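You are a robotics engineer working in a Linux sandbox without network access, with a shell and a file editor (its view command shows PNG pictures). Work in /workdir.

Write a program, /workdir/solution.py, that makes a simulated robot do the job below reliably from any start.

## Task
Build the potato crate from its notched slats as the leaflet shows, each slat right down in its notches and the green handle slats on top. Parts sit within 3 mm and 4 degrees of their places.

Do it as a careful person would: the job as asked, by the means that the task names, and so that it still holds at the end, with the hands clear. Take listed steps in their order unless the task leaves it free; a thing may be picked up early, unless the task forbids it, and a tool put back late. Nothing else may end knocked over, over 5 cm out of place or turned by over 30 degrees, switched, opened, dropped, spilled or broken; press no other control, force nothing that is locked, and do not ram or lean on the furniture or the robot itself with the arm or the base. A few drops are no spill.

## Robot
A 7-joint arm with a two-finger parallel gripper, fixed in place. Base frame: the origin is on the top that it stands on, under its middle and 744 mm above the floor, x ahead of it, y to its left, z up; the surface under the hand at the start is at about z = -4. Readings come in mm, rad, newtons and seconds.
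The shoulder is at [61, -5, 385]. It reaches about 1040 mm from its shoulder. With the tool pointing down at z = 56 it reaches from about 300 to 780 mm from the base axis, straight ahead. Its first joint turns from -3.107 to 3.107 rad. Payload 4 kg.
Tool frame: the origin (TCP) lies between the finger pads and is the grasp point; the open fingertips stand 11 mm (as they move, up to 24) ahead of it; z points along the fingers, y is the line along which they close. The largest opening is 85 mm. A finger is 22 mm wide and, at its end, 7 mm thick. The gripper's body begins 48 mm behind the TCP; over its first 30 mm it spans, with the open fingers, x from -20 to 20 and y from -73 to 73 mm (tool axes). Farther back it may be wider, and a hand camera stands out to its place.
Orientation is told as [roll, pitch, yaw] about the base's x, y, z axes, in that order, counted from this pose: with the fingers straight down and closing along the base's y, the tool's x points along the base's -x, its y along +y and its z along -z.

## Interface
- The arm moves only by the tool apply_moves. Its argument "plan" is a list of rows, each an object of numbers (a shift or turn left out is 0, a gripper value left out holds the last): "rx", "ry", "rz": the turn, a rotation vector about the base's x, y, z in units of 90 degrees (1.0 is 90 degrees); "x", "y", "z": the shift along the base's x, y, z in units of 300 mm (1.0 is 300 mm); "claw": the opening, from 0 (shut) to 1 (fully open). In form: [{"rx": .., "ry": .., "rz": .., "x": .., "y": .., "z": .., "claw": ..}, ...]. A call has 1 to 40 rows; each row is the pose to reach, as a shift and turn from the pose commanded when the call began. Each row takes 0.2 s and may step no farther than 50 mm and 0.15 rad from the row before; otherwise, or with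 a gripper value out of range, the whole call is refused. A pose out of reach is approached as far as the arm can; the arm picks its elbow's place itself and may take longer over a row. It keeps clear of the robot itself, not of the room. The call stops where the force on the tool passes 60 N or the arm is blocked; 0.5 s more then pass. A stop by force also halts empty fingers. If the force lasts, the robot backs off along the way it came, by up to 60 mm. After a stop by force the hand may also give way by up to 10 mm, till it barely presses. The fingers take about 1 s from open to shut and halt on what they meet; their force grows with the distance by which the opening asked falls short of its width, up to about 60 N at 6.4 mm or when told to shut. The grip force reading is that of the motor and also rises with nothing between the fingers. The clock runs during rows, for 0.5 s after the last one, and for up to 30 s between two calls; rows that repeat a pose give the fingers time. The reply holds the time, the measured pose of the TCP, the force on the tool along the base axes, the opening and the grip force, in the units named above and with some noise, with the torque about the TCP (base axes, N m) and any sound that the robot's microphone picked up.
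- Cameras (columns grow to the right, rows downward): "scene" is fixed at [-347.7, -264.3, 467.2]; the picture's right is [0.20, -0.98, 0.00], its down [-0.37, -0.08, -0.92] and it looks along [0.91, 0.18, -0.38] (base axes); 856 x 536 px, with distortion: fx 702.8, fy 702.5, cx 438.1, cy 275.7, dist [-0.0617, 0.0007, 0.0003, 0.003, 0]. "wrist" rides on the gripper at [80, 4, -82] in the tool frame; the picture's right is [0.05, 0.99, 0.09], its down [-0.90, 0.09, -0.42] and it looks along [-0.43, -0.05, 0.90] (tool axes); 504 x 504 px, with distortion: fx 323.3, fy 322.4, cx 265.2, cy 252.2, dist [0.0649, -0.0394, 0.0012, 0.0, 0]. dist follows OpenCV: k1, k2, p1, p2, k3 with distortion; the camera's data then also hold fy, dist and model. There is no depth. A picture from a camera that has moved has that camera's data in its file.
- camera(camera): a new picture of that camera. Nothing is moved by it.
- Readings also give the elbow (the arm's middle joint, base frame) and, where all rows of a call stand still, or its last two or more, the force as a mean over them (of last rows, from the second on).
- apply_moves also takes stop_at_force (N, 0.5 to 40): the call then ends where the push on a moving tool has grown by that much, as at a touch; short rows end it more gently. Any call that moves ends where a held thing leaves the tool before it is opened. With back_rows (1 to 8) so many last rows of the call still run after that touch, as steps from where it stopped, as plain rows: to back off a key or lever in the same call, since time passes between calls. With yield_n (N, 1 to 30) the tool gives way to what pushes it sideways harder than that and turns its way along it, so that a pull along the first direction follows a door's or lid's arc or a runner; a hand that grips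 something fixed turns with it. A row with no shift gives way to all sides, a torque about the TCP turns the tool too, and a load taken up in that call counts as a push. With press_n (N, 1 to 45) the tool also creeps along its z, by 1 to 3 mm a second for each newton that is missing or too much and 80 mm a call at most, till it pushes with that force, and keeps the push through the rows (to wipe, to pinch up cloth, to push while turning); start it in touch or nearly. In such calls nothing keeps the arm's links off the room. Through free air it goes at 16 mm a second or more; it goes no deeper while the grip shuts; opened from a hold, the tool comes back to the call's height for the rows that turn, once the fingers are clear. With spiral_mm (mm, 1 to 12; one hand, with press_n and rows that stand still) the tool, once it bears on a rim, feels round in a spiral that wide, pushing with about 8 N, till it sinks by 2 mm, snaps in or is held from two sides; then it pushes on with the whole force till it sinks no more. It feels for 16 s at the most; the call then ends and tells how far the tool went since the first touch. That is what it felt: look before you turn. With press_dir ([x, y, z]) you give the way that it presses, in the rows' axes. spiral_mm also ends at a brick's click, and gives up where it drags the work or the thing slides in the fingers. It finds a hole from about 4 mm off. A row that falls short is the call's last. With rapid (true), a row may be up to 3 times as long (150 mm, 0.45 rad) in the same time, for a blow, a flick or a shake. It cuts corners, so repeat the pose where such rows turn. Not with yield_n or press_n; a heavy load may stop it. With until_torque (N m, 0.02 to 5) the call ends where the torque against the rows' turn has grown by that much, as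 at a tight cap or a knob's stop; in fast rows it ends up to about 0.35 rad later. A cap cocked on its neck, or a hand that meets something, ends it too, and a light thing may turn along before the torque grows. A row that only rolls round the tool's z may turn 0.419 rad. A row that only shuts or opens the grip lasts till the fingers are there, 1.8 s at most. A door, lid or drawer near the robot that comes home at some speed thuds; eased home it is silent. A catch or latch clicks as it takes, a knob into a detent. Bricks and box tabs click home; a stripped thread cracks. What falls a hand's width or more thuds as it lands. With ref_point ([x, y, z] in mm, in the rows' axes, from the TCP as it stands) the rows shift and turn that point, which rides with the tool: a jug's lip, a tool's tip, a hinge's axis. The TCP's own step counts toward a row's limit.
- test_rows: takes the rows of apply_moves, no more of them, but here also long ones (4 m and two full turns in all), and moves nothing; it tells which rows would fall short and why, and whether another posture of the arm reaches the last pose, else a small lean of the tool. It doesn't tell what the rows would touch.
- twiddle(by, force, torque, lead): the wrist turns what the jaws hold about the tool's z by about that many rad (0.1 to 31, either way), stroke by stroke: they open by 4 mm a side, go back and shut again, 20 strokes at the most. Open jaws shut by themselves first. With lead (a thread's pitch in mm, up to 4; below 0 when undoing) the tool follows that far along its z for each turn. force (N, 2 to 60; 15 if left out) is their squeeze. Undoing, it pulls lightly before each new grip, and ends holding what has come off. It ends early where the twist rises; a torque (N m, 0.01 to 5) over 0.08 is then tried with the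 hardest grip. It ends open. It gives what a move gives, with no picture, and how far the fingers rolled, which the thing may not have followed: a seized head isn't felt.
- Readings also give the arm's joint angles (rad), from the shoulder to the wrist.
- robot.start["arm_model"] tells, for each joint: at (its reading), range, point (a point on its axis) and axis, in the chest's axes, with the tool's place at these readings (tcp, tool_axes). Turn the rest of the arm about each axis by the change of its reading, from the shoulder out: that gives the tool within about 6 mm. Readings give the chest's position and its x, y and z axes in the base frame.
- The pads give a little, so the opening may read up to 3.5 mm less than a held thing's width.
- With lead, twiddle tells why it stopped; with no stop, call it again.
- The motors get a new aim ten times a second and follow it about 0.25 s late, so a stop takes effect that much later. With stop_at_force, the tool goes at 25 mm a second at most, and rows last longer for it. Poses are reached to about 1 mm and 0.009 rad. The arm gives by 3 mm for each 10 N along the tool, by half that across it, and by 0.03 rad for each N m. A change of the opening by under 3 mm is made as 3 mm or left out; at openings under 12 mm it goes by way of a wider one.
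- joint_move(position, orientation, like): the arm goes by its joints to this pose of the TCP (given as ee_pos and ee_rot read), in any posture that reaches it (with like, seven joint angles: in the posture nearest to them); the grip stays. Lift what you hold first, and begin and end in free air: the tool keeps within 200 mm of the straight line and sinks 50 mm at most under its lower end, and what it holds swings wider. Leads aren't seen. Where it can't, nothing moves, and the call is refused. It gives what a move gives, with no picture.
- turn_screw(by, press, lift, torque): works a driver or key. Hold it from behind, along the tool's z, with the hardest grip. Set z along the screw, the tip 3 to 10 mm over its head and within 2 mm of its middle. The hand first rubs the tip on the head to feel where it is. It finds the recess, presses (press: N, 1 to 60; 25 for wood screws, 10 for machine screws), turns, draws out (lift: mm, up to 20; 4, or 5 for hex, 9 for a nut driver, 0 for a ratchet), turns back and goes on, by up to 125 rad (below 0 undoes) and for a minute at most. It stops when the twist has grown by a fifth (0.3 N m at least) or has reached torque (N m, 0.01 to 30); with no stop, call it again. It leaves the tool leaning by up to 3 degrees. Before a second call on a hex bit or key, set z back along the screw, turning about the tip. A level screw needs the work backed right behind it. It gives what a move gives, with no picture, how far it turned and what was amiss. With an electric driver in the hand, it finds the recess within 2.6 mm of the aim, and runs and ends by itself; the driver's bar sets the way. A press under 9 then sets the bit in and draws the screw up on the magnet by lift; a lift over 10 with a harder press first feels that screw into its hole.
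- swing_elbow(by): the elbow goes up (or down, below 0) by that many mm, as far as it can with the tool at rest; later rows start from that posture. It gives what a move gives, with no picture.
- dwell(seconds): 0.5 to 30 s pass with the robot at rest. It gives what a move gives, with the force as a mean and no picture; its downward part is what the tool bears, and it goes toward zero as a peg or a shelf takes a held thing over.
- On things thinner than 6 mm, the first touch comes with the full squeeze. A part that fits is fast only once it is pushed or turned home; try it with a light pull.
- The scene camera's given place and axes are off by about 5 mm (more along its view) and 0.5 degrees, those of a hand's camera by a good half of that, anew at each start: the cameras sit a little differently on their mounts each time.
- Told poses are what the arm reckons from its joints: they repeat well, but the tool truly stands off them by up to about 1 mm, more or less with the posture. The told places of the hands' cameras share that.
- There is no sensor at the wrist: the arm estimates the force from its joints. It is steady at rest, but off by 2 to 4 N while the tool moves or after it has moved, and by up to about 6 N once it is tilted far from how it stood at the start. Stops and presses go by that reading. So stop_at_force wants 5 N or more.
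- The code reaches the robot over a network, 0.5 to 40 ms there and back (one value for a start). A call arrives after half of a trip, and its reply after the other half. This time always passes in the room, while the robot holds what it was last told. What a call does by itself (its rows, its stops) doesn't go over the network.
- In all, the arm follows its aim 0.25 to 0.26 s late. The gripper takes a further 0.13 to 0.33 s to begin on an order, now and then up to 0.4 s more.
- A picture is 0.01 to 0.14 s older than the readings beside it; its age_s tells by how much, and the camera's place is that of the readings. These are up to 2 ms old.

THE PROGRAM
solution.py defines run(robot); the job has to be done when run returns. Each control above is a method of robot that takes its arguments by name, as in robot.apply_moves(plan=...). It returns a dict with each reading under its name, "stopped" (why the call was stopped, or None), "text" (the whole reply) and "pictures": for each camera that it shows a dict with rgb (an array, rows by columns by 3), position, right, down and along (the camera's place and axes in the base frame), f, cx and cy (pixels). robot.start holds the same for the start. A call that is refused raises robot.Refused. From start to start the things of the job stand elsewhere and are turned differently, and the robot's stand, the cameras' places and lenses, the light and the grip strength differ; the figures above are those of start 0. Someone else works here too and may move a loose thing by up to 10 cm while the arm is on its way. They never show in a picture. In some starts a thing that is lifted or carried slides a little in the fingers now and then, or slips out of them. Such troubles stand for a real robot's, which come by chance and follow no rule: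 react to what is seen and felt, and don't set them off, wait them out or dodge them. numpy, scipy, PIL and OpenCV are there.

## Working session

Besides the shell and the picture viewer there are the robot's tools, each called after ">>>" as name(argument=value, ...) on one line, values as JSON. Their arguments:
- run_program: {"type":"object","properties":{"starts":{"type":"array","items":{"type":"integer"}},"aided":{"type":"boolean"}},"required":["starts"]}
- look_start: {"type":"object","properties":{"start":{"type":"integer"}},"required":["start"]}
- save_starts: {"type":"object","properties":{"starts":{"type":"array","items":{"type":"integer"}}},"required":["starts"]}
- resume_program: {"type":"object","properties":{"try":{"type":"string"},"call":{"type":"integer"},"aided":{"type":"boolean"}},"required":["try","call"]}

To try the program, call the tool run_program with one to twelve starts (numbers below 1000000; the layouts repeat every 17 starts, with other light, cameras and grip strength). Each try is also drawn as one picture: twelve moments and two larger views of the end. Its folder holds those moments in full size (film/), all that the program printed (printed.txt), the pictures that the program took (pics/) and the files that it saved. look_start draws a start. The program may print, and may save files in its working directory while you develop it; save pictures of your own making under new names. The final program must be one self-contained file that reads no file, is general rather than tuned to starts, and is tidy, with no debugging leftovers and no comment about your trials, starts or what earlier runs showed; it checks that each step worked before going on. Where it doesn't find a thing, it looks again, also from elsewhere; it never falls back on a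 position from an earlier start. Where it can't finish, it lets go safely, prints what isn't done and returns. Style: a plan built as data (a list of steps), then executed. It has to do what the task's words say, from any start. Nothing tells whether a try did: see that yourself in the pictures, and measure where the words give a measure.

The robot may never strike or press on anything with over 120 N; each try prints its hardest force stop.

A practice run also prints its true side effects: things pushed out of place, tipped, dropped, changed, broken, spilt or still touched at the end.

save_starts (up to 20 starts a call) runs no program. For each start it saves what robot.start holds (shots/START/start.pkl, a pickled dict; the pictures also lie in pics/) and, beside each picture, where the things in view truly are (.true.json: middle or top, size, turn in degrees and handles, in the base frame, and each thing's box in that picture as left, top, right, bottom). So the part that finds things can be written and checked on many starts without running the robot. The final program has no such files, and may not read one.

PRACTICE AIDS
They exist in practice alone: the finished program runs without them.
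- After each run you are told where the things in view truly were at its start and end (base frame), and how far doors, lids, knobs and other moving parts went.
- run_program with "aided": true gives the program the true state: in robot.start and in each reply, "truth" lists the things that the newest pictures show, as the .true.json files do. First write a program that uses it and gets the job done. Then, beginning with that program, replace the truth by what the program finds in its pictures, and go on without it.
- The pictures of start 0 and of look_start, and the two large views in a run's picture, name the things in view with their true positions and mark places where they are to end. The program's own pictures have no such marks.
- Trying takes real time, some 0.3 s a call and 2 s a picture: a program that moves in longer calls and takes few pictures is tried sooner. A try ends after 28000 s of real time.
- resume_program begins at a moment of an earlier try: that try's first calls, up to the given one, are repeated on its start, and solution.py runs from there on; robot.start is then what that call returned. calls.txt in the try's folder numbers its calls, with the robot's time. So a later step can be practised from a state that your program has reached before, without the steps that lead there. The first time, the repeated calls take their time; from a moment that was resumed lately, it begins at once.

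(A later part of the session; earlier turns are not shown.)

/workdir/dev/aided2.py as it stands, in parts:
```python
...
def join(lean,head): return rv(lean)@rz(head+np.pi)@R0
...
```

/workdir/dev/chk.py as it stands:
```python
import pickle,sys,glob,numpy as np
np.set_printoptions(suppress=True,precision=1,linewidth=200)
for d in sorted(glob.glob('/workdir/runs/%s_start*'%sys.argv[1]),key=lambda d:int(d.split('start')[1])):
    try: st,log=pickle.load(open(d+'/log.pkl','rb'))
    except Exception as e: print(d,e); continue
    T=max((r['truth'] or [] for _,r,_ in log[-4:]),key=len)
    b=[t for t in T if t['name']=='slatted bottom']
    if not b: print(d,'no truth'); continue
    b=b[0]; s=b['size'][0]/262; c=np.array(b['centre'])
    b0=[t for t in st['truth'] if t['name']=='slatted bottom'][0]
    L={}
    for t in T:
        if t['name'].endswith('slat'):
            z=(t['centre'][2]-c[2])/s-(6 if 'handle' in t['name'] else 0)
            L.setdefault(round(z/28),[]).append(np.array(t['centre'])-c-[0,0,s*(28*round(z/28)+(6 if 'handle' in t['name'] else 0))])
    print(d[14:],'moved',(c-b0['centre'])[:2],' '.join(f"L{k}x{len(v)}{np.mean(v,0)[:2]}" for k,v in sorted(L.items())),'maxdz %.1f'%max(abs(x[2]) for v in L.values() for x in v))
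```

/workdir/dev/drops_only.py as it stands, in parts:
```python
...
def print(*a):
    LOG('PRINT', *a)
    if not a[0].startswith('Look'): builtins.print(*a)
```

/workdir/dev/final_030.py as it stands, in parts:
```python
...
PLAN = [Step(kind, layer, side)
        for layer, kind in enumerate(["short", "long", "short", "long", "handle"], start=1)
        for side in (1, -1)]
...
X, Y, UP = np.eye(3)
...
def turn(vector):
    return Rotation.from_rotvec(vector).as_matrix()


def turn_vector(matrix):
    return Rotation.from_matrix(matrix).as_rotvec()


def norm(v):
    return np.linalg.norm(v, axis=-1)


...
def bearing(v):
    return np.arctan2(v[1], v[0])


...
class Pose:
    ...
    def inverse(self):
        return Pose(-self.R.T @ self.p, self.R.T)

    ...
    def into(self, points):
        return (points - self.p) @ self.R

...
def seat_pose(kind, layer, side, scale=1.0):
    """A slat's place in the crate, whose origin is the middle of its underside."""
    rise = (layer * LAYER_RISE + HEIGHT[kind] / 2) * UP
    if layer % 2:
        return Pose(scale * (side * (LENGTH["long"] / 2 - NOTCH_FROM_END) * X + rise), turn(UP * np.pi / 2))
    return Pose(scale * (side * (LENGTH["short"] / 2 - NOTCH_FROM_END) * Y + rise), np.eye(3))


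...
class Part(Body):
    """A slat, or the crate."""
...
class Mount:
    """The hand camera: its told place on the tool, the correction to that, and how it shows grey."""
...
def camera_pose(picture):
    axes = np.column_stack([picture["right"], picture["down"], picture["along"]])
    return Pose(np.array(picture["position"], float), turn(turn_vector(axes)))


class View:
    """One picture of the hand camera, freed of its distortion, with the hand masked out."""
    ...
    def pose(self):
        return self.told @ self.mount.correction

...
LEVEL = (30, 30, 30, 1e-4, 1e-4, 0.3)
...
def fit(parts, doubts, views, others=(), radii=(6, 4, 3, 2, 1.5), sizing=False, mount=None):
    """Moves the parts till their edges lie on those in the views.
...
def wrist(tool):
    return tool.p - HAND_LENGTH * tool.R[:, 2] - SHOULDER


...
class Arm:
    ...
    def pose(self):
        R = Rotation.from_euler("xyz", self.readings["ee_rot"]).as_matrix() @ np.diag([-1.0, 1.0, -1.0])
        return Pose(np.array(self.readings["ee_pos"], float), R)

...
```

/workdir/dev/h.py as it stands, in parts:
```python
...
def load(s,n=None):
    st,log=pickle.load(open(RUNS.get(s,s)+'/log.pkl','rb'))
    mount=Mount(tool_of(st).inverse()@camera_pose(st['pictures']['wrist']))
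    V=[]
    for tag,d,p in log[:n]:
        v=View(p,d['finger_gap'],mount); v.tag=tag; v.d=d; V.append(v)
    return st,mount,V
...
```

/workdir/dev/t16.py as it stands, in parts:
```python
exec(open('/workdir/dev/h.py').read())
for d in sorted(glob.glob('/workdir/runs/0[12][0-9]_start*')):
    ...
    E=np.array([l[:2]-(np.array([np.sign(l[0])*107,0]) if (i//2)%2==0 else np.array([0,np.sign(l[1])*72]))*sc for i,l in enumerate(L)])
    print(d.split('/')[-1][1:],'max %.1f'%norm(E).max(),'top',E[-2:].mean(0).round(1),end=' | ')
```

```bash
cd /workdir && sed -n 220,500p solution.py; grep -n "^ALL_ROUND\|^CLOSE_ROUND\|^SEATED\|^HOVER\|^TOUCH\|^LEVEL\|^SLIDING\|^ANY_WAY\|^SAG" solution.py
```

```text
class Body:
    """Something with a shape, a pose and a scale."""
    spare = 0.0     # how much larger than the thing itself its shape may be

    def placed(self, samples):
        """Edge or face samples of its shape in the base frame."""
        samples = samples @ self.pose.R.T
        samples[:, 0] = samples[:, 0] * self.scale + self.pose.p
        return samples

    def distance(self, points):
        """How far points are from the body at least; below zero inside it."""
        local = self.pose.into(points) / self.scale
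        distance = box_distance(local, self.shape.bounds)
        near = distance < 45
        if near.any():
            distance[near] = box_distance(local[near], self.shape.boxes)
        return distance * self.scale

    def hides(self, points, eye, margin):
        """Which points the body, grown by margin, hides from the eye."""
        boxes = self.shape.boxes * self.scale
        eye = self.pose.into(eye)
        rays = self.pose.into(points) - eye
        enter, leave = 0.0, 1.0
        for axis in range(3):
            inverse = 1 / (rays[:, axis, None] + 1e-9)
            middle = (boxes[:, 0, axis] - eye[axis]) * inverse
            reach = (boxes[:, 1, axis] + margin) * np.abs(inverse)
            enter, leave = np.maximum(enter, middle - reach), np.minimum(leave, middle + reach)
        return (enter < leave).any(1)


@dataclass(eq=False)
class Part(Body):
    """A slat, or the crate."""
    kind: str
    pose: Pose
    scale: float
    steps: tuple = ()   # for the crate: what has been built on it

    @property
    def shape(self):
        return crate_shape(self.steps) if self.kind == "crate" else slat_shape(self.kind)

    @property
    def half(self):
        return self.scale * self.shape.bounds[0, 1]

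    def core(self):
        """Points spread over a slat's middle plane."""
        grid = np.array(list(itertools.product(np.linspace(-0.7, 0.7, 9), [0], (-0.35, 0, 0.35))))
        return self.pose.out(grid * self.half)

    def skin(self):
        return self.pose.out(self.scale * np.concatenate([self.shape.edges[:, 0], self.shape.faces[:, 0]]))


class Block(Body):
    """A fixed obstacle."""

    def __init__(self, pose, half, spare=0.0):
        self.pose, self.half, self.spare, self.scale = pose, np.array(half, float), spare, 1.0
        self.shape = Shape(np.zeros((0, 4, 3)), np.zeros((0, 2, 3)), np.array([[np.zeros(3), self.half]]))


def fingertip_reach(gap):
    """How far the fingertips stand ahead of the TCP: they swing on links 57.5 long."""
    return np.sqrt(57.5 ** 2 - (gap / 2 - 5.7) ** 2) - 33.2


def hand_outline(gap):
    """Fingers, links and palm as (half width in x, convex outline in y and z) in the tool frame."""
    g, tip = gap / 2, fingertip_reach(gap)
    finger = [(11, [(g, tip), (g + 7, tip), (g + 9, tip - 20), (g + 14, tip - 38), (g, tip - 38)]),
              (14, [(g, tip - 38), (g + 14, tip - 36), (g + 31, tip - 47), (g + 31, tip - 56), (g, tip - 50)]),
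              (20, [(g + 1, tip - 40), (g + 13, tip - 40), (20, -80), (6, -80)]),
              (14, [(g + 18, tip - 50), (g + 29, tip - 45), (62 + gap / 8, -58 - gap / 4), (64, -92), (20, -92)])]
    pieces = [(width, np.array(outline) * [side, 1]) for width, outline in finger for side in (1, -1)]
    return pieces + [(32, np.array([(-30, -60), (30, -60), (42, -90), (-42, -90)], float))]


# ---------------------------------------------------------------- pictures

COLOUR_MIX = np.array([[0.33, 0.34, 0.33], [1.2, -1.2, 0.0], [0.0, 1.0, -1.0]], np.float32)
DARK_LEVEL = 14.0
FAINT_EDGE, CLEAR_EDGE = 0.012, 0.04    # change of colour per pixel, as a share of the brightness
DIRECTIONS = 12


class Mount:
    """The hand camera: its told place on the tool, the correction to that, and how it shows grey."""

    def __init__(self, told):
        self.told, self.correction, self.grey = told, ORIGIN, np.zeros(3)


def clearness(strength):
    return np.clip((strength - FAINT_EDGE) / (CLEAR_EDGE - FAINT_EDGE), 0, 1)


def camera_pose(picture):
    axes = np.column_stack([picture["right"], picture["down"], picture["along"]])
    return Pose(np.array(picture["position"], float), turn(turn_vector(axes)))


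class View:
    """One picture of the hand camera, freed of its distortion, with the hand masked out."""

    def __init__(self, picture, gap, mount):
        self.told, self.mount = camera_pose(picture), mount
        self.f, self.centre = picture["f"], np.array([picture["cx"], picture["cy"]])
        lens = np.array([[self.f, 0, self.centre[0]], [0, picture.get("fy", self.f), self.centre[1]], [0, 0, 1]])
        ideal = lens.copy()
        ideal[1, 1] = self.f
        self.size = picture["rgb"].shape[1::-1]
        maps = cv2.initUndistortRectifyMap(lens, np.array(picture.get("dist", np.zeros(5)), float), None, ideal,
                                           self.size, cv2.CV_32FC1)
        rgb = cv2.remap(picture["rgb"].astype(np.float32), *maps, cv2.INTER_LINEAR, borderMode=cv2.BORDER_REPLICATE)
        self.colour = cv2.GaussianBlur(rgb @ COLOUR_MIX.T, (0, 0), 0.6)
        self.tint = np.log(cv2.GaussianBlur(rgb, (0, 0), 1.0) + 4) @ COLOUR_MIX.T
        self.glare = rgb[..., 0] > 245
        self.free = np.ones(rgb.shape[:2], np.uint8)
        for source, limit in zip(maps, self.size):
            self.free[(source < 3) | (source > limit - 4)] = 0
        self.free[[0, 1, -2, -1]] = self.free[:, [0, 1, -2, -1]] = 0
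        on_tool = mount.told @ mount.correction
        for width, outline in hand_outline(gap):
            points = np.array([(x, y, z) for x in (-width, width) for y, z in outline])
            hull = cv2.convexHull(self.project(on_tool.into(points)).astype(np.int32))
            cv2.fillConvexPoly(self.free, hull, 0)
            cv2.polylines(self.free, [hull], True, 0, 10)

    @property
    def pose(self):
        return self.told @ self.mount.correction

    @cached_property
    def edge_map(self):
        """For each pixel and direction, how near and how clear an edge is (0 to 255)."""
        gx, gy = (cv2.Sobel(self.colour, -1, *order, scale=1 / 8) / (self.colour[..., :1] + DARK_LEVEL)
                  for order in ((1, 0), (0, 1)))
        along, across = (cv2.GaussianBlur(m.sum(-1), (0, 0), 0.8) for m in (gx * gx - gy * gy, 2 * gx * gy))
        angle = np.arctan2(across, along) / 2
        strength = norm(gx * np.cos(angle)[..., None] + gy * np.sin(angle)[..., None])
        slopes = ((1e4 * np.minimum(strength, 1) * part).astype(np.int16) for part in (np.cos(angle), np.sin(angle)))
        ridge = cv2.Canny(*slopes, 1e4 * FAINT_EDGE, 1e4 * CLEAR_EDGE, L2gradient=True)
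        ridge = ridge * strength / (strength + CLEAR_EDGE)
        layers = []
        for k in range(DIRECTIONS):
            layer = ridge * (np.cos(2 * (angle - k * np.pi / DIRECTIONS)) > np.cos(2.2 * np.pi / DIRECTIONS))
            near = cv2.dilate(layer.astype(np.uint8), np.ones((3, 3), np.uint8))
            layers.append(np.maximum(near, cv2.dilate(near, cv2.getStructuringElement(cv2.MORPH_CROSS, (3, 3))) // 2))
        return np.stack(layers, -1)

    @cached_property
    def segments(self):
        """The ends of the picture's straight edges that border on a slat's colour."""
        finder = cv2.createLineSegmentDetector()
        brightness = np.log(self.colour[..., 0] + DARK_LEVEL) - np.log(DARK_LEVEL)
        found = [finder.detect(np.clip(channel, 0, 255).astype(np.uint8))[0]
                 for channel in (85 * brightness, 60 + 150 * self.tint[..., 1], 40 + 150 * self.tint[..., 2])]
        ends = np.concatenate([np.zeros((0, 1, 4))] + [f for f in found if f is not None]).reshape(-1, 2, 2)
        ends = ends[norm(ends[:, 1] - ends[:, 0]) > 22]
        aside = 3 * unit(ends[:, 1] - ends[:, 0])[:, ::-1] * [1, -1]
        cells = self.cell(ends.mean(1) + np.array([aside, -aside]))
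        misfit = np.minimum(self.miscolour(cells, "short"), self.miscolour(cells, "handle")).min(0)
        return ends[(misfit < 0.5) & self.free[cells].all(0)]

    def without(self, parts):
        """The view with the edges of these parts masked out."""
        rest, free = copy(self), self.free.copy()
        for part in parts:
            edges = part.placed(part.shape.edges)
            shown = edges[self.unhidden(edges[:, 0], self.edge_view(edges)[-1], part, parts)]
            strokes = self.project(self.pose.into(shown[:, :1] + shown[:, 1:2] * [[-11], [11]]))
            cv2.polylines(free, list(np.rint(strokes).astype(np.int32)), False, 0, 2)
        unexplained = free[self.cell(dotted(self.segments, 9))].mean(1) > 0.25
        rest.free, rest.edge_map, rest.segments = free, self.edge_map, self.segments[unexplained]
        return rest

    def edge_support(self, cells, normals):
        direction = np.rint(np.arctan2(normals[..., 1], normals[..., 0]) * DIRECTIONS / np.pi).astype(int)
        return self.edge_map[cells + (direction % DIRECTIONS,)] / 255

    def miscolour(self, cells, kind):
        """How surely these pixels lack the colour of this kind of part (0 to 1)."""
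        _, red, green = np.moveaxis(self.tint[cells] - self.mount.grey, -1, 0)
        if kind == "handle":
            return np.clip(np.maximum(2.5 - green / 0.1, (red - 0.3 * green + 0.05) / 0.1), 0, 1)
        return np.clip(2 - red / 0.07, 0, 1) * ~self.glare[cells]

    def project(self, local):
        return self.centre + self.f * local[..., :2] / np.maximum(local[..., 2:], 5.0)

    def rays(self, pixels):
        flat = (pixels - self.centre) / self.f
        return unit(np.concatenate([flat, np.ones_like(flat[..., :1])], -1)) @ self.pose.R.T

    def cell(self, pixels):
        """Row and column of each pixel; what lies outside falls on the masked border."""
        return tuple(np.clip(np.rint(pixels[..., k]), 0, self.size[k] - 1).astype(int) for k in (1, 0))

    def edge_view(self, edges):
        """For edge samples in the base frame: camera coordinates, pixels, normals there, and which show."""
        pose = self.pose
        local, way = pose.into(edges[..., 0, :]), edges[..., 1, :] @ pose.R
        pixels = self.project(local)
        tangent = way[..., :2] - local[..., :2] * way[..., 2:] / np.maximum(local[..., 2:], 5.0)
        facing = np.einsum("...kj,...j->...k", edges[..., 2:, :], unit(pose.p - edges[..., 0, :]))
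        shows = (facing.max(-1) > 0.06) & (norm(tangent) > 0.3) & (self.free[self.cell(pixels)] > 0)
        return local, pixels, unit(tangent)[..., ::-1] * [1, -1], shows

    def unhidden(self, points, shows, part, others):
        """Indices of the shown points of a part that neither it nor the others hide."""
        index, eye = np.flatnonzero(shows), self.pose.p
        for body in [part] + [other for other in others if other is not part]:
            if len(index):
                index = index[~body.hides(points[index], eye, -0.3 if body is part else 0.8)]
        return index

    def visible_faces(self, faces, part, others):
        """Those of a part's face samples that show."""
        pose = self.pose
        facing = (faces[:, 1] * unit(pose.p - faces[:, 0])).sum(1) > 0.25
        shows = facing & (self.free[self.cell(self.project(pose.into(faces[:, 0])))] > 0)
        return faces[self.unhidden(faces[:, 0], shows, part, others), 0]

    def find_edges(self, pixels, normals, radius):
        """Offset along each normal to the likeliest edge within radius, and its clearness (0 to 1)."""
        span = int(np.ceil(np.max(radius)))
        steps = np.arange(-span - 2, span + 3)
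        tangents = normals[:, ::-1] * [1, -1]
        grid = (pixels[:, None, None] + normals[:, None, None] * steps[:, None]
                + tangents[:, None, None] * np.array([-1.7, 0, 1.7])[:, None, None]).astype(np.float32)
        strips = cv2.remap(self.colour, grid.reshape(len(pixels), -1, 2), None, cv2.INTER_LINEAR,
                           borderMode=cv2.BORDER_REPLICATE).reshape(len(pixels), 3, len(steps), 3)
        profile = strips.mean(1)
        slope = norm(profile[:, 2:] - profile[:, :-2]) / 2
        askew = norm(strips[:, 2, 2:-2] - strips[:, 0, 2:-2]) / 3.4
        before, here, after = slope[:, :-2], slope[:, 1:-1], slope[:, 2:]
        offset = steps[2:-2] + np.clip((after - before) / np.maximum(4 * here - 2 * (before + after), 1e-6), -0.5, 0.5)
        strength = (here - 1.5 * askew) / (profile[:, 2:-2, 0] + DARK_LEVEL)
        strength = np.maximum(strength, 0) * ((here >= before) & (here > after))
        appeal = strength / (strength + CLEAR_EDGE) * np.exp(-2 * (offset / np.reshape(radius, (-1, 1))) ** 2)
        best = np.arange(len(pixels)), appeal.argmax(1)
        return offset[best], clearness(strength[best])

    def match(self, part, others, radius):
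        """Pairs the part's visible edge samples with the picture's edges, searching radius mm around."""
        edges = part.placed(part.shape.edges)
        local, pixels, normals, shows = self.edge_view(edges)
        index = self.unhidden(edges[:, 0], shows, part, others)
        if len(index) < 6:
            return None
        local, normals = local[index], normals[index]
        zoom = self.f / local[:, 2]
        reach = np.clip(radius * zoom, 2.0, 24.0)
        offset, clear = self.find_edges(pixels[index], normals, reach)
        pull = np.column_stack([normals, -(normals * local[:, :2]).sum(1) / local[:, 2]]) * zoom[:, None]
        return Match(index, edges[index, 0], local, pull, offset, clear, reach)


@dataclass
class Match:
    index: np.ndarray
    points: np.ndarray
    local: np.ndarray
    pull: np.ndarray    # pixels across the edge for each mm that the point moves, camera axes
    offset: np.ndarray
    clear: np.ndarray
    reach: np.ndarray


# ---------------------------------------------------------------- fitting

ANY_WAY = (30, 30, 30, 0.3, 0.3, 0.3)
LEVEL = (30, 30, 30, 1e-4, 1e-4, 0.3)
SLIDING = (30, 30, 0.4, 1e-4, 1e-4, 0.3)
MOUNT_DOUBT = (3, 3, 5, 0.006, 0.006, 0.006)

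496:ANY_WAY = (30, 30, 30, 0.3, 0.3, 0.3)
497:LEVEL = (30, 30, 30, 1e-4, 1e-4, 0.3)
498:SLIDING = (30, 30, 0.4, 1e-4, 1e-4, 0.3)
980:HOVER = 46.0        # how far above its goal a slat is measured in the hand
981:SAG = 30.0          # room left under a carried slat, which may slide and pivot in the fingers
1224:ALL_ROUND = [(90, 0, 350), (-10, 120, 350), (-40, 0, 380), (-10, -120, 350)]
1225:CLOSE_ROUND = [(20, 150, 250), (130, 0, 260), (20, -150, 250)]
1228:SEATED = 3.5    # a slat's notches are this near their places, or else a whole notch depth off
1229:TOUCH = 10.0    # N
```

```bash
cd /workdir && sed -n 899,987p solution.py; ls runs/031_start1032/pics | tail -22; cat runs/031_start1032/pics/$(ls runs/031_start1032/pics | grep json | tail -1); tail -32 runs/031_start1032/calls.txt; nproc
```

```text
class Arm:
    """Moves the robot through poses and takes pictures with its hand camera."""

    def __init__(self, robot):
        self.robot, self.readings = robot, robot.start
        self.mount = Mount(self.pose.inverse() @ camera_pose(robot.start["pictures"]["wrist"]))

    @property
    def pose(self):
        R = Rotation.from_euler("xyz", self.readings["ee_rot"]).as_matrix() @ np.diag([-1.0, 1.0, -1.0])
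        return Pose(np.array(self.readings["ee_pos"], float), R)

    @property
    def gap(self):
        return float(np.clip(self.readings["finger_gap"], 0, OPEN))

    @property
    def contorted(self):
        _, _, upper_arm, _, forearm, _, hand = np.abs(self.readings["joint angles"])
        return upper_arm > 1.2 or forearm > 1.7 or hand > 2.8

    def follow(self, poses, **options):
        """Runs through the poses and tells whether it got to their end without a stop."""
        for at in range(0, len(poses), ROWS):
            stretch = through([self.pose, poses[at]], 45) + poses[at + 1:at + ROWS]
            changes = [pose_change(pose, self.pose) / np.repeat([300, np.pi / 2], 3) for pose in stretch]
            rows = [dict(zip(("x", "y", "z", "rx", "ry", "rz"), change.tolist())) for change in changes]
            try:
                self.readings = self.robot.apply_moves(plan=rows, **options)
            except self.robot.Refused:
                return False
            miss = pose_change(stretch[-1], self.pose)
            if self.readings["stopped"] or norm(miss[:3]) > 6 or norm(miss[3:]) > 0.04:
                return False
        return True

    def retrace(self, poses):
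        """Goes back through those of these poses that the hand has passed."""
        passed = np.argmin([norm(pose_change(pose, self.pose) * np.repeat([1, 300], 3)) for pose in poses])
        self.follow(poses[passed::-1])

    def go(self, pose, pace=25.0, **options):
        return self.follow(through([self.pose, pose], pace), **options)

    def set_gap(self, gap):
        if abs(gap - self.gap) > 2:
            self.readings = self.robot.apply_moves(plan=[{"claw": min(gap / OPEN, 1.0)}])

    def raise_elbow(self):
        """Swings the elbow back up if it has drifted aside."""
        if abs((self.readings["elbow"] - SHOULDER) @ compass(bearing(wrist(self.pose)) + np.pi / 2)) > 100:
            with suppress(self.robot.Refused):
                self.readings = self.robot.swing_elbow(by=200)

    def go_home(self):
        """Raises the hand and unwinds the joints, which the robot may refuse with a load."""
        raised = self.pose.shifted(np.clip(HOME.p[2] - self.pose.p[2], 0, 160) * UP)
        above = upright(Pose(raised.p * FLAT + HOME.p * UP, raised.R))
        for pose in (raised, above):
            self.go(pulled_into_reach(pose), pace=40)
        self.raise_elbow()
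        with suppress(self.robot.Refused):
            self.readings = self.robot.joint_move(position=HOME.p.tolist(), orientation=[0, 0, np.pi],
                                                  like=HOME_POSTURE)

    def draw_back(self):
        self.go(pulled_into_reach(self.pose.shifted(-APPROACH * self.pose.R[:, 2])), pace=15)

    def look(self):
        return View(self.robot.camera(camera="wrist")["pictures"]["wrist"], self.gap, self.mount)

    def aimed(self, eye, target, heading):
        """The tool's pose that puts the camera at eye, with the target in view above the fingers."""
        along = unit(target - eye)
        right = unit(np.cross(along, compass(heading)))
        axes = np.column_stack([right, np.cross(along, right), along]) @ turn(-0.22 * X)
        return Pose(eye, axes) @ self.mount.told.inverse()


# ---------------------------------------------------------------- planning moves

HOVER = 46.0        # how far above its goal a slat is measured in the hand
SAG = 30.0          # room left under a carried slat, which may slide and pivot in the fingers
HANDY = 540.0       # the distance from the base at which the arm works best
STEEP = 0.15        # the least sine of the angle at which the fingers point down
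STANCES = ("on edge", "on end", "flat")
HALF_TURNS = [np.diag(d) for d in ((1.0, 1, 1), (-1.0, -1, 1), (1.0, -1, -1), (-1.0, 1, -1))]


253_wrist.json
253_wrist.png
255_wrist.json
255_wrist.png
257_wrist.json
257_wrist.png
260_wrist.json
260_wrist.png
265_wrist.json
265_wrist.png
273_wrist.json
273_wrist.png
275_wrist.json
275_wrist.png
277_wrist.json
277_wrist.png
279_wrist.json
279_wrist.png
282_wrist.json
282_wrist.png
284_wrist.json
284_wrist.png
{"position": [540.5, -116.2, 378.3], "right": [-0.2232, -0.9193, -0.3244], "down": [-0.9562, 0.1419, 0.2558], "along": [-0.1892, 0.3673, -0.9106], "f": 265.1, "cx": 244.4, "cy": 257.7, "fy": 265.0, "dist": [0.0775, -0.0209, 0.0014, -0.0011, 0], "model": "radial", "age_s": 0.093}219 361.4 s camera
220 363.7 s apply_moves
221 363.7 s camera
222 365.4 s apply_moves
223 370.2 s apply_moves
224 370.2 s camera
225 373.2 s apply_moves
226 374.7 s apply_moves
227 378.6 s apply_moves
228 378.6 s camera
229 379.6 s apply_moves
230 381.8 s apply_moves
231 382.5 s apply_moves
232 384.0 s apply_moves
233 385.3 s apply_moves
234 390.1 s apply_moves
235 391.6 s apply_moves
236 391.6 s camera
237 393.8 s apply_moves
238 393.8 s camera
239 396.0 s apply_moves
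240 396.0 s camera
241 398.2 s apply_moves
242 398.2 s camera
243 400.1 s apply_moves
244 400.1 s camera
245 402.1 s apply_moves
246 402.1 s camera
247 403.5 s apply_moves
248 404.6 s apply_moves
249 405.7 s apply_moves
250 406.9 s joint_move
2
```

```bash
cd /workdir && cat > dev/audit.py <<'EOF'
import sys, glob, json, pickle, numpy as np
from PIL import Image
sys.path.insert(0,'/workdir/dev')
from final_030 import *
np.set_printoptions(suppress=True,precision=1,linewidth=220)
def audit(crate, views, mount, name, calib=True):
    fit([crate],[LEVEL],views,radii=(8,6,4,3,2,1.5),sizing=calib,mount=mount if calib else None)
    bottom=replace(crate,steps=())
    slats=[Part(s.kind,crate.pose@seat_pose(*s,crate.scale),crate.scale) for s in PLAN]
    parts=[bottom]+slats
    fit(parts,[(3,3,.15,1e-4,1e-4,.02)]+[(3,3,.15,.005,.002,.02)]*10,views,radii=(3,2.5,2,1.5,1.2,1))
    off=np.array([bottom.pose.into(p.pose.p)-seat_pose(*s,crate.scale).p for p,s in zip(slats,PLAN)])
    print(name,'yaw %4.0f'%np.degrees(bearing(bottom.pose.R[:,0])),' '.join(str(off[k:k+2,:2].mean(0)) for k in range(0,10,2)),'max %.1f'%norm(off).max(),'top in base',(bottom.pose.R@off[8:].mean(0))[:2])
if sys.argv[1]=='031':
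    T={1032:(549,2,28,-149,143),1033:(524,134,33,-130,146),1034:(576,-37,35,-34,153),1035:(553,-17,23,-147,132),1036:(580,17,33,-34,150)}
    for st,(x,y,z,yaw,z4) in T.items():
        fs=sorted(glob.glob(f'/workdir/runs/031_start{st}/pics/*wrist.json'))
        told=Pose(np.array([80.,4,-82]),turn(turn_vector(np.column_stack([[.05,.99,.09],[-.9,.09,-.42],[-.43,-.05,.9]]))))
        mount=Mount(told); views=[]
        for f in fs[-6:]:
            p=json.load(open(f)); p['rgb']=np.array(Image.open(f[:-4]+'png').convert('RGB')); views.append(View(p,85,mount))
        s=(z4-z)/112
        audit(Part('crate',Pose(np.array([x,y,z-22*s]),turn(np.radians(yaw)*UP)),s,tuple(PLAN)),views,mount,st)
else:
    for d in sorted(glob.glob('/workdir/runs/%s_start*'%sys.argv[1])):
        st,log=pickle.load(open(d+'/log.pkl','rb'))
        state=log[-1][0]
        R=Rotation.from_euler("xyz", st["ee_rot"]).as_matrix() @ np.diag([-1.0, 1.0, -1.0])
        mount=Mount(Pose(np.array(st['ee_pos'],float),R).inverse()@camera_pose(st['pictures']['wrist'])); mount.correction=Pose(*state['corr'])
        k,p,R,s,steps=state['parts'][0]
        audit(Part('crate',Pose(p,R),s,tuple(PLAN)),[View(l[2],85,mount) for l in log[-6:]],mount,d[-8:],False)
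EOF
python dev/audit.py 031; python dev/audit.py 028; python dev/chk.py 028; python dev/audit.py 029;  python dev/chk.py 029
```

```text
1032 yaw -149 [ 0.2 -0. ] [ 0.  -0.4] [-0.4 -0.5] [-0.1 -0.7] [-0.3 -0.9] max 1.0 top in base [-0.2  0.9]
1033 yaw -130 [0.3 0.2] [0.  0.5] [0.1 0.6] [0.4 0.4] [0.5 0.2] max 0.7 top in base [-0.2 -0.5]
1034 yaw  -34 [ 0.3 -0.1] [0.8 0.2] [ 0.8 -0.2] [1.  0.1] [1.1 0.1] max 1.3 top in base [ 0.9 -0.5]
1035 yaw -147 [0.2 0.1] [-0.3  0.1] [-0.2  0.3] [0.  0.2] [0.  0.2] max 0.8 top in base [ 0.1 -0.2]
1036 yaw  -35 [-0.2  0.9] [-0.   0.9] [0.1 0.9] [-0.3  0.6] [-0.   0.9] max 1.3 top in base [0.5 0.8]
start238 yaw -129 [0.3 0.3] [-0.2  0.4] [-0.   0.1] [ 0. -0.] [ 0.4 -0.1] max 0.7 top in base [-0.4 -0.2]
start239 yaw  -36 [-0.1 -0.3] [ 0.6 -0.1] [ 0.7 -0.1] [ 1.  -0.2] [0.8 0. ] max 1.5 top in base [ 0.6 -0.4]
start240 yaw  -32 [0.2 0.3] [0.1 0.7] [0.3 0.7] [0.  0.5] [-0.2  0.4] max 1.2 top in base [0.  0.5]
start241 yaw -133 [0.3 0.3] [ 0.1 -0. ] [0.1 0. ] [ 0.4 -0.2] [ 0.3 -0.4] max 0.7 top in base [-0.5  0.1]
start242 yaw -128 [-0.  -0.3] [ 0.3 -0.1] [-0.2 -0.3] [ 0.2 -0.2] [ 0.1 -0.3] max 1.3 top in base [-0.3  0.1]
start243 yaw  -35 [0.2 0.1] [0.6 0.4] [0.7 0.6] [1.3 0.6] [0.8 0.7] max 1.5 top in base [1.  0.1]
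start244 yaw  -36 [ 0.2 -0. ] [0.7 0.5] [0.7 0.2] [0.8 0.2] [0.7 0.3] max 1.2 top in base [ 0.7 -0.2]
start245 yaw -134 [-0.   0.5] [-0.4  0.8] [-0.3  1. ] [-0.1  0.9] [-0.1  0.9] max 1.3 top in base [ 0.7 -0.5]
start247 yaw -143 [0.  0.1] [-0.1  0. ] [-0.3  0.2] [0.3 0.2] [0.5 0.1] max 0.9 top in base [-0.4 -0.4]
start248 yaw -134 [-0.   0.1] [-0.1  0.6] [-0.7  0.6] [-0.7  0.5] [-1.3  0.8] max 1.9 top in base [1.5 0.4]
028_start238 moved [-1. -1.] L1x2[ 0.  -0.5] L2x2[ 0.5 -0.5] L3x2[0.5 0. ] L4x2[0. 0.] L5x2[0. 0.] maxdz 1.0
028_start239 moved [2. 0.] L1x2[0. 0.] L2x2[0.5 0. ] L3x2[1. 0.] L4x2[1. 0.] L5x2[ 1.  -0.5] maxdz 0.4
028_start240 moved [0. 0.] L1x2[0.5 0.5] L2x2[1.  0.5] L3x2[1. 1.] L4x2[0.5 1. ] L5x2[0. 1.] maxdz 0.7
028_start241 moved [1. 0.] L1x2[0.5 0. ] L2x2[0.5 0.5] L3x2[0. 0.] L4x2[0. 0.] L5x2[0.  0.5] maxdz 0.5
028_start242 moved [0. 0.] L1x2[0.5 0.5] L2x2[0.5 0.5] L3x2[0.  0.5] L4x2[0.  0.5] L5x2[0. 0.] maxdz 0.9
028_start243 moved [1. 0.] L1x2[0. 0.] L2x2[ 0.5 -0.5] L3x2[1. 0.] L4x2[ 1.  -0.5] L5x2[1. 0.] maxdz 0.6
028_start244 moved [2. 1.] L1x2[ 0.  -0.5] L2x2[ 0.5 -0.5] L3x2[0.5 0. ] L4x2[ 0.5 -0.5] L5x2[ 0.5 -0.5] maxdz 0.8
028_start245 moved [ 2. -1.] L1x2[1. 0.] L2x2[1.5 0. ] L3x2[1. 0.] L4x2[1.5 0. ] L5x2[1. 0.] maxdz 0.7
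028_start247 moved [1. 2.] L1x2[ 0.5 -0.5] L2x2[ 0.  -0.5] L3x2[ 0.5 -0.5] L4x2[ 0.  -0.5] L5x2[ 0.  -0.5] maxdz 0.4
028_start248 moved [2. 0.] L1x2[ 0.  -0.5] L2x2[ 0.5 -0.5] L3x2[1. 0.] L4x2[0.5 0. ] L5x2[1. 0.] maxdz 0.4
start249 yaw  -14 [-0.1 -0.1] [0.6 0.4] [0.6 0.1] [1.1 0.3] [1.1 0.2] max 1.6 top in base [ 1.2 -0. ]
start250 yaw -148 [-0.1  0.5] [-0.   0.7] [-0.   0.7] [0.2 0.6] [-0.2  0.7] max 1.4 top in base [ 0.6 -0.5]
start251 yaw -130 [0.5 0.2] [0.  0.3] [-0.2  0.6] [-0.4  0.9] [-0.2  0.8] max 1.1 top in base [ 0.7 -0.3]
start252 yaw  -34 [-0.1 -0.2] [-0.   0.7] [-0.2  0.3] [-0.1  0.3] [-0.1  0.2] max 0.9 top in base [0.1 0.2]
start253 yaw -149 [-0.1  0. ] [-0.2  0.1] [-0.   0.2] [ 0. -0.] [0.  0.1] max 1.0 top in base [ 0.  -0.1]
start254 yaw  -34 [0.3 0.4] [0.4 0.7] [0.6 0.7] [1.1 1.1] [0.9 1.1] max 2.1 top in base [1.4 0.4]
start255 yaw -129 [-0.2  0.2] [-0.2  0.5] [-0.3  0.8] [0. 1.] [0.1 1.2] max 1.2 top in base [ 0.9 -0.8]
029_start249 moved [0. 1.] L1x2[0.  0.5] L2x2[0. 0.] L3x2[0. 0.] L4x2[1. 0.] L5x2[1. 0.] maxdz 0.6
029_start250 moved [2. 0.] L1x2[0. 0.] L2x2[0.5 0. ] L3x2[0.5 0. ] L4x2[0.5 0. ] L5x2[1. 0.] maxdz 0.5
029_start251 moved [-1.  0.] L1x2[ 0.  -0.5] L2x2[0.5 0. ] L3x2[0.5 0. ] L4x2[1. 0.] L5x2[ 0.5 -0.5] maxdz 0.7
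029_start252 moved [1. 0.] L1x2[0.  0.5] L2x2[0.5 0.5] L3x2[0. 1.] L4x2[-0.5  0.5] L5x2[0.  0.5] maxdz 0.9
029_start253 moved [-2.  1.] L1x2[0. 0.] L2x2[0. 0.] L3x2[0. 0.] L4x2[0. 0.] L5x2[ 0.  -0.5] maxdz 0.9
029_start254 moved [1. 0.] L1x2[0.5 0.5] L2x2[1.  0.5] L3x2[1.5 0.5] L4x2[1.5 0.5] L5x2[1.5 0.5] maxdz 0.6
029_start255 moved [ 0. -1.] L1x2[0. 0.] L2x2[ 0.  -0.5] L3x2[ 0.5 -0.5] L4x2[ 1.  -0.5] L5x2[ 1. -1.] maxdz 1.0
```

```bash
cd /workdir && cmp solution.py runs/031_start1036/solution.py && cmp solution.py runs/030_start1020/solution.py && echo same; grep -nE "open\(|pickle|truth|np\.load|imread" solution.py || echo "reads no file, uses no truth"
```

```text
same
reads no file, uses no truth
```

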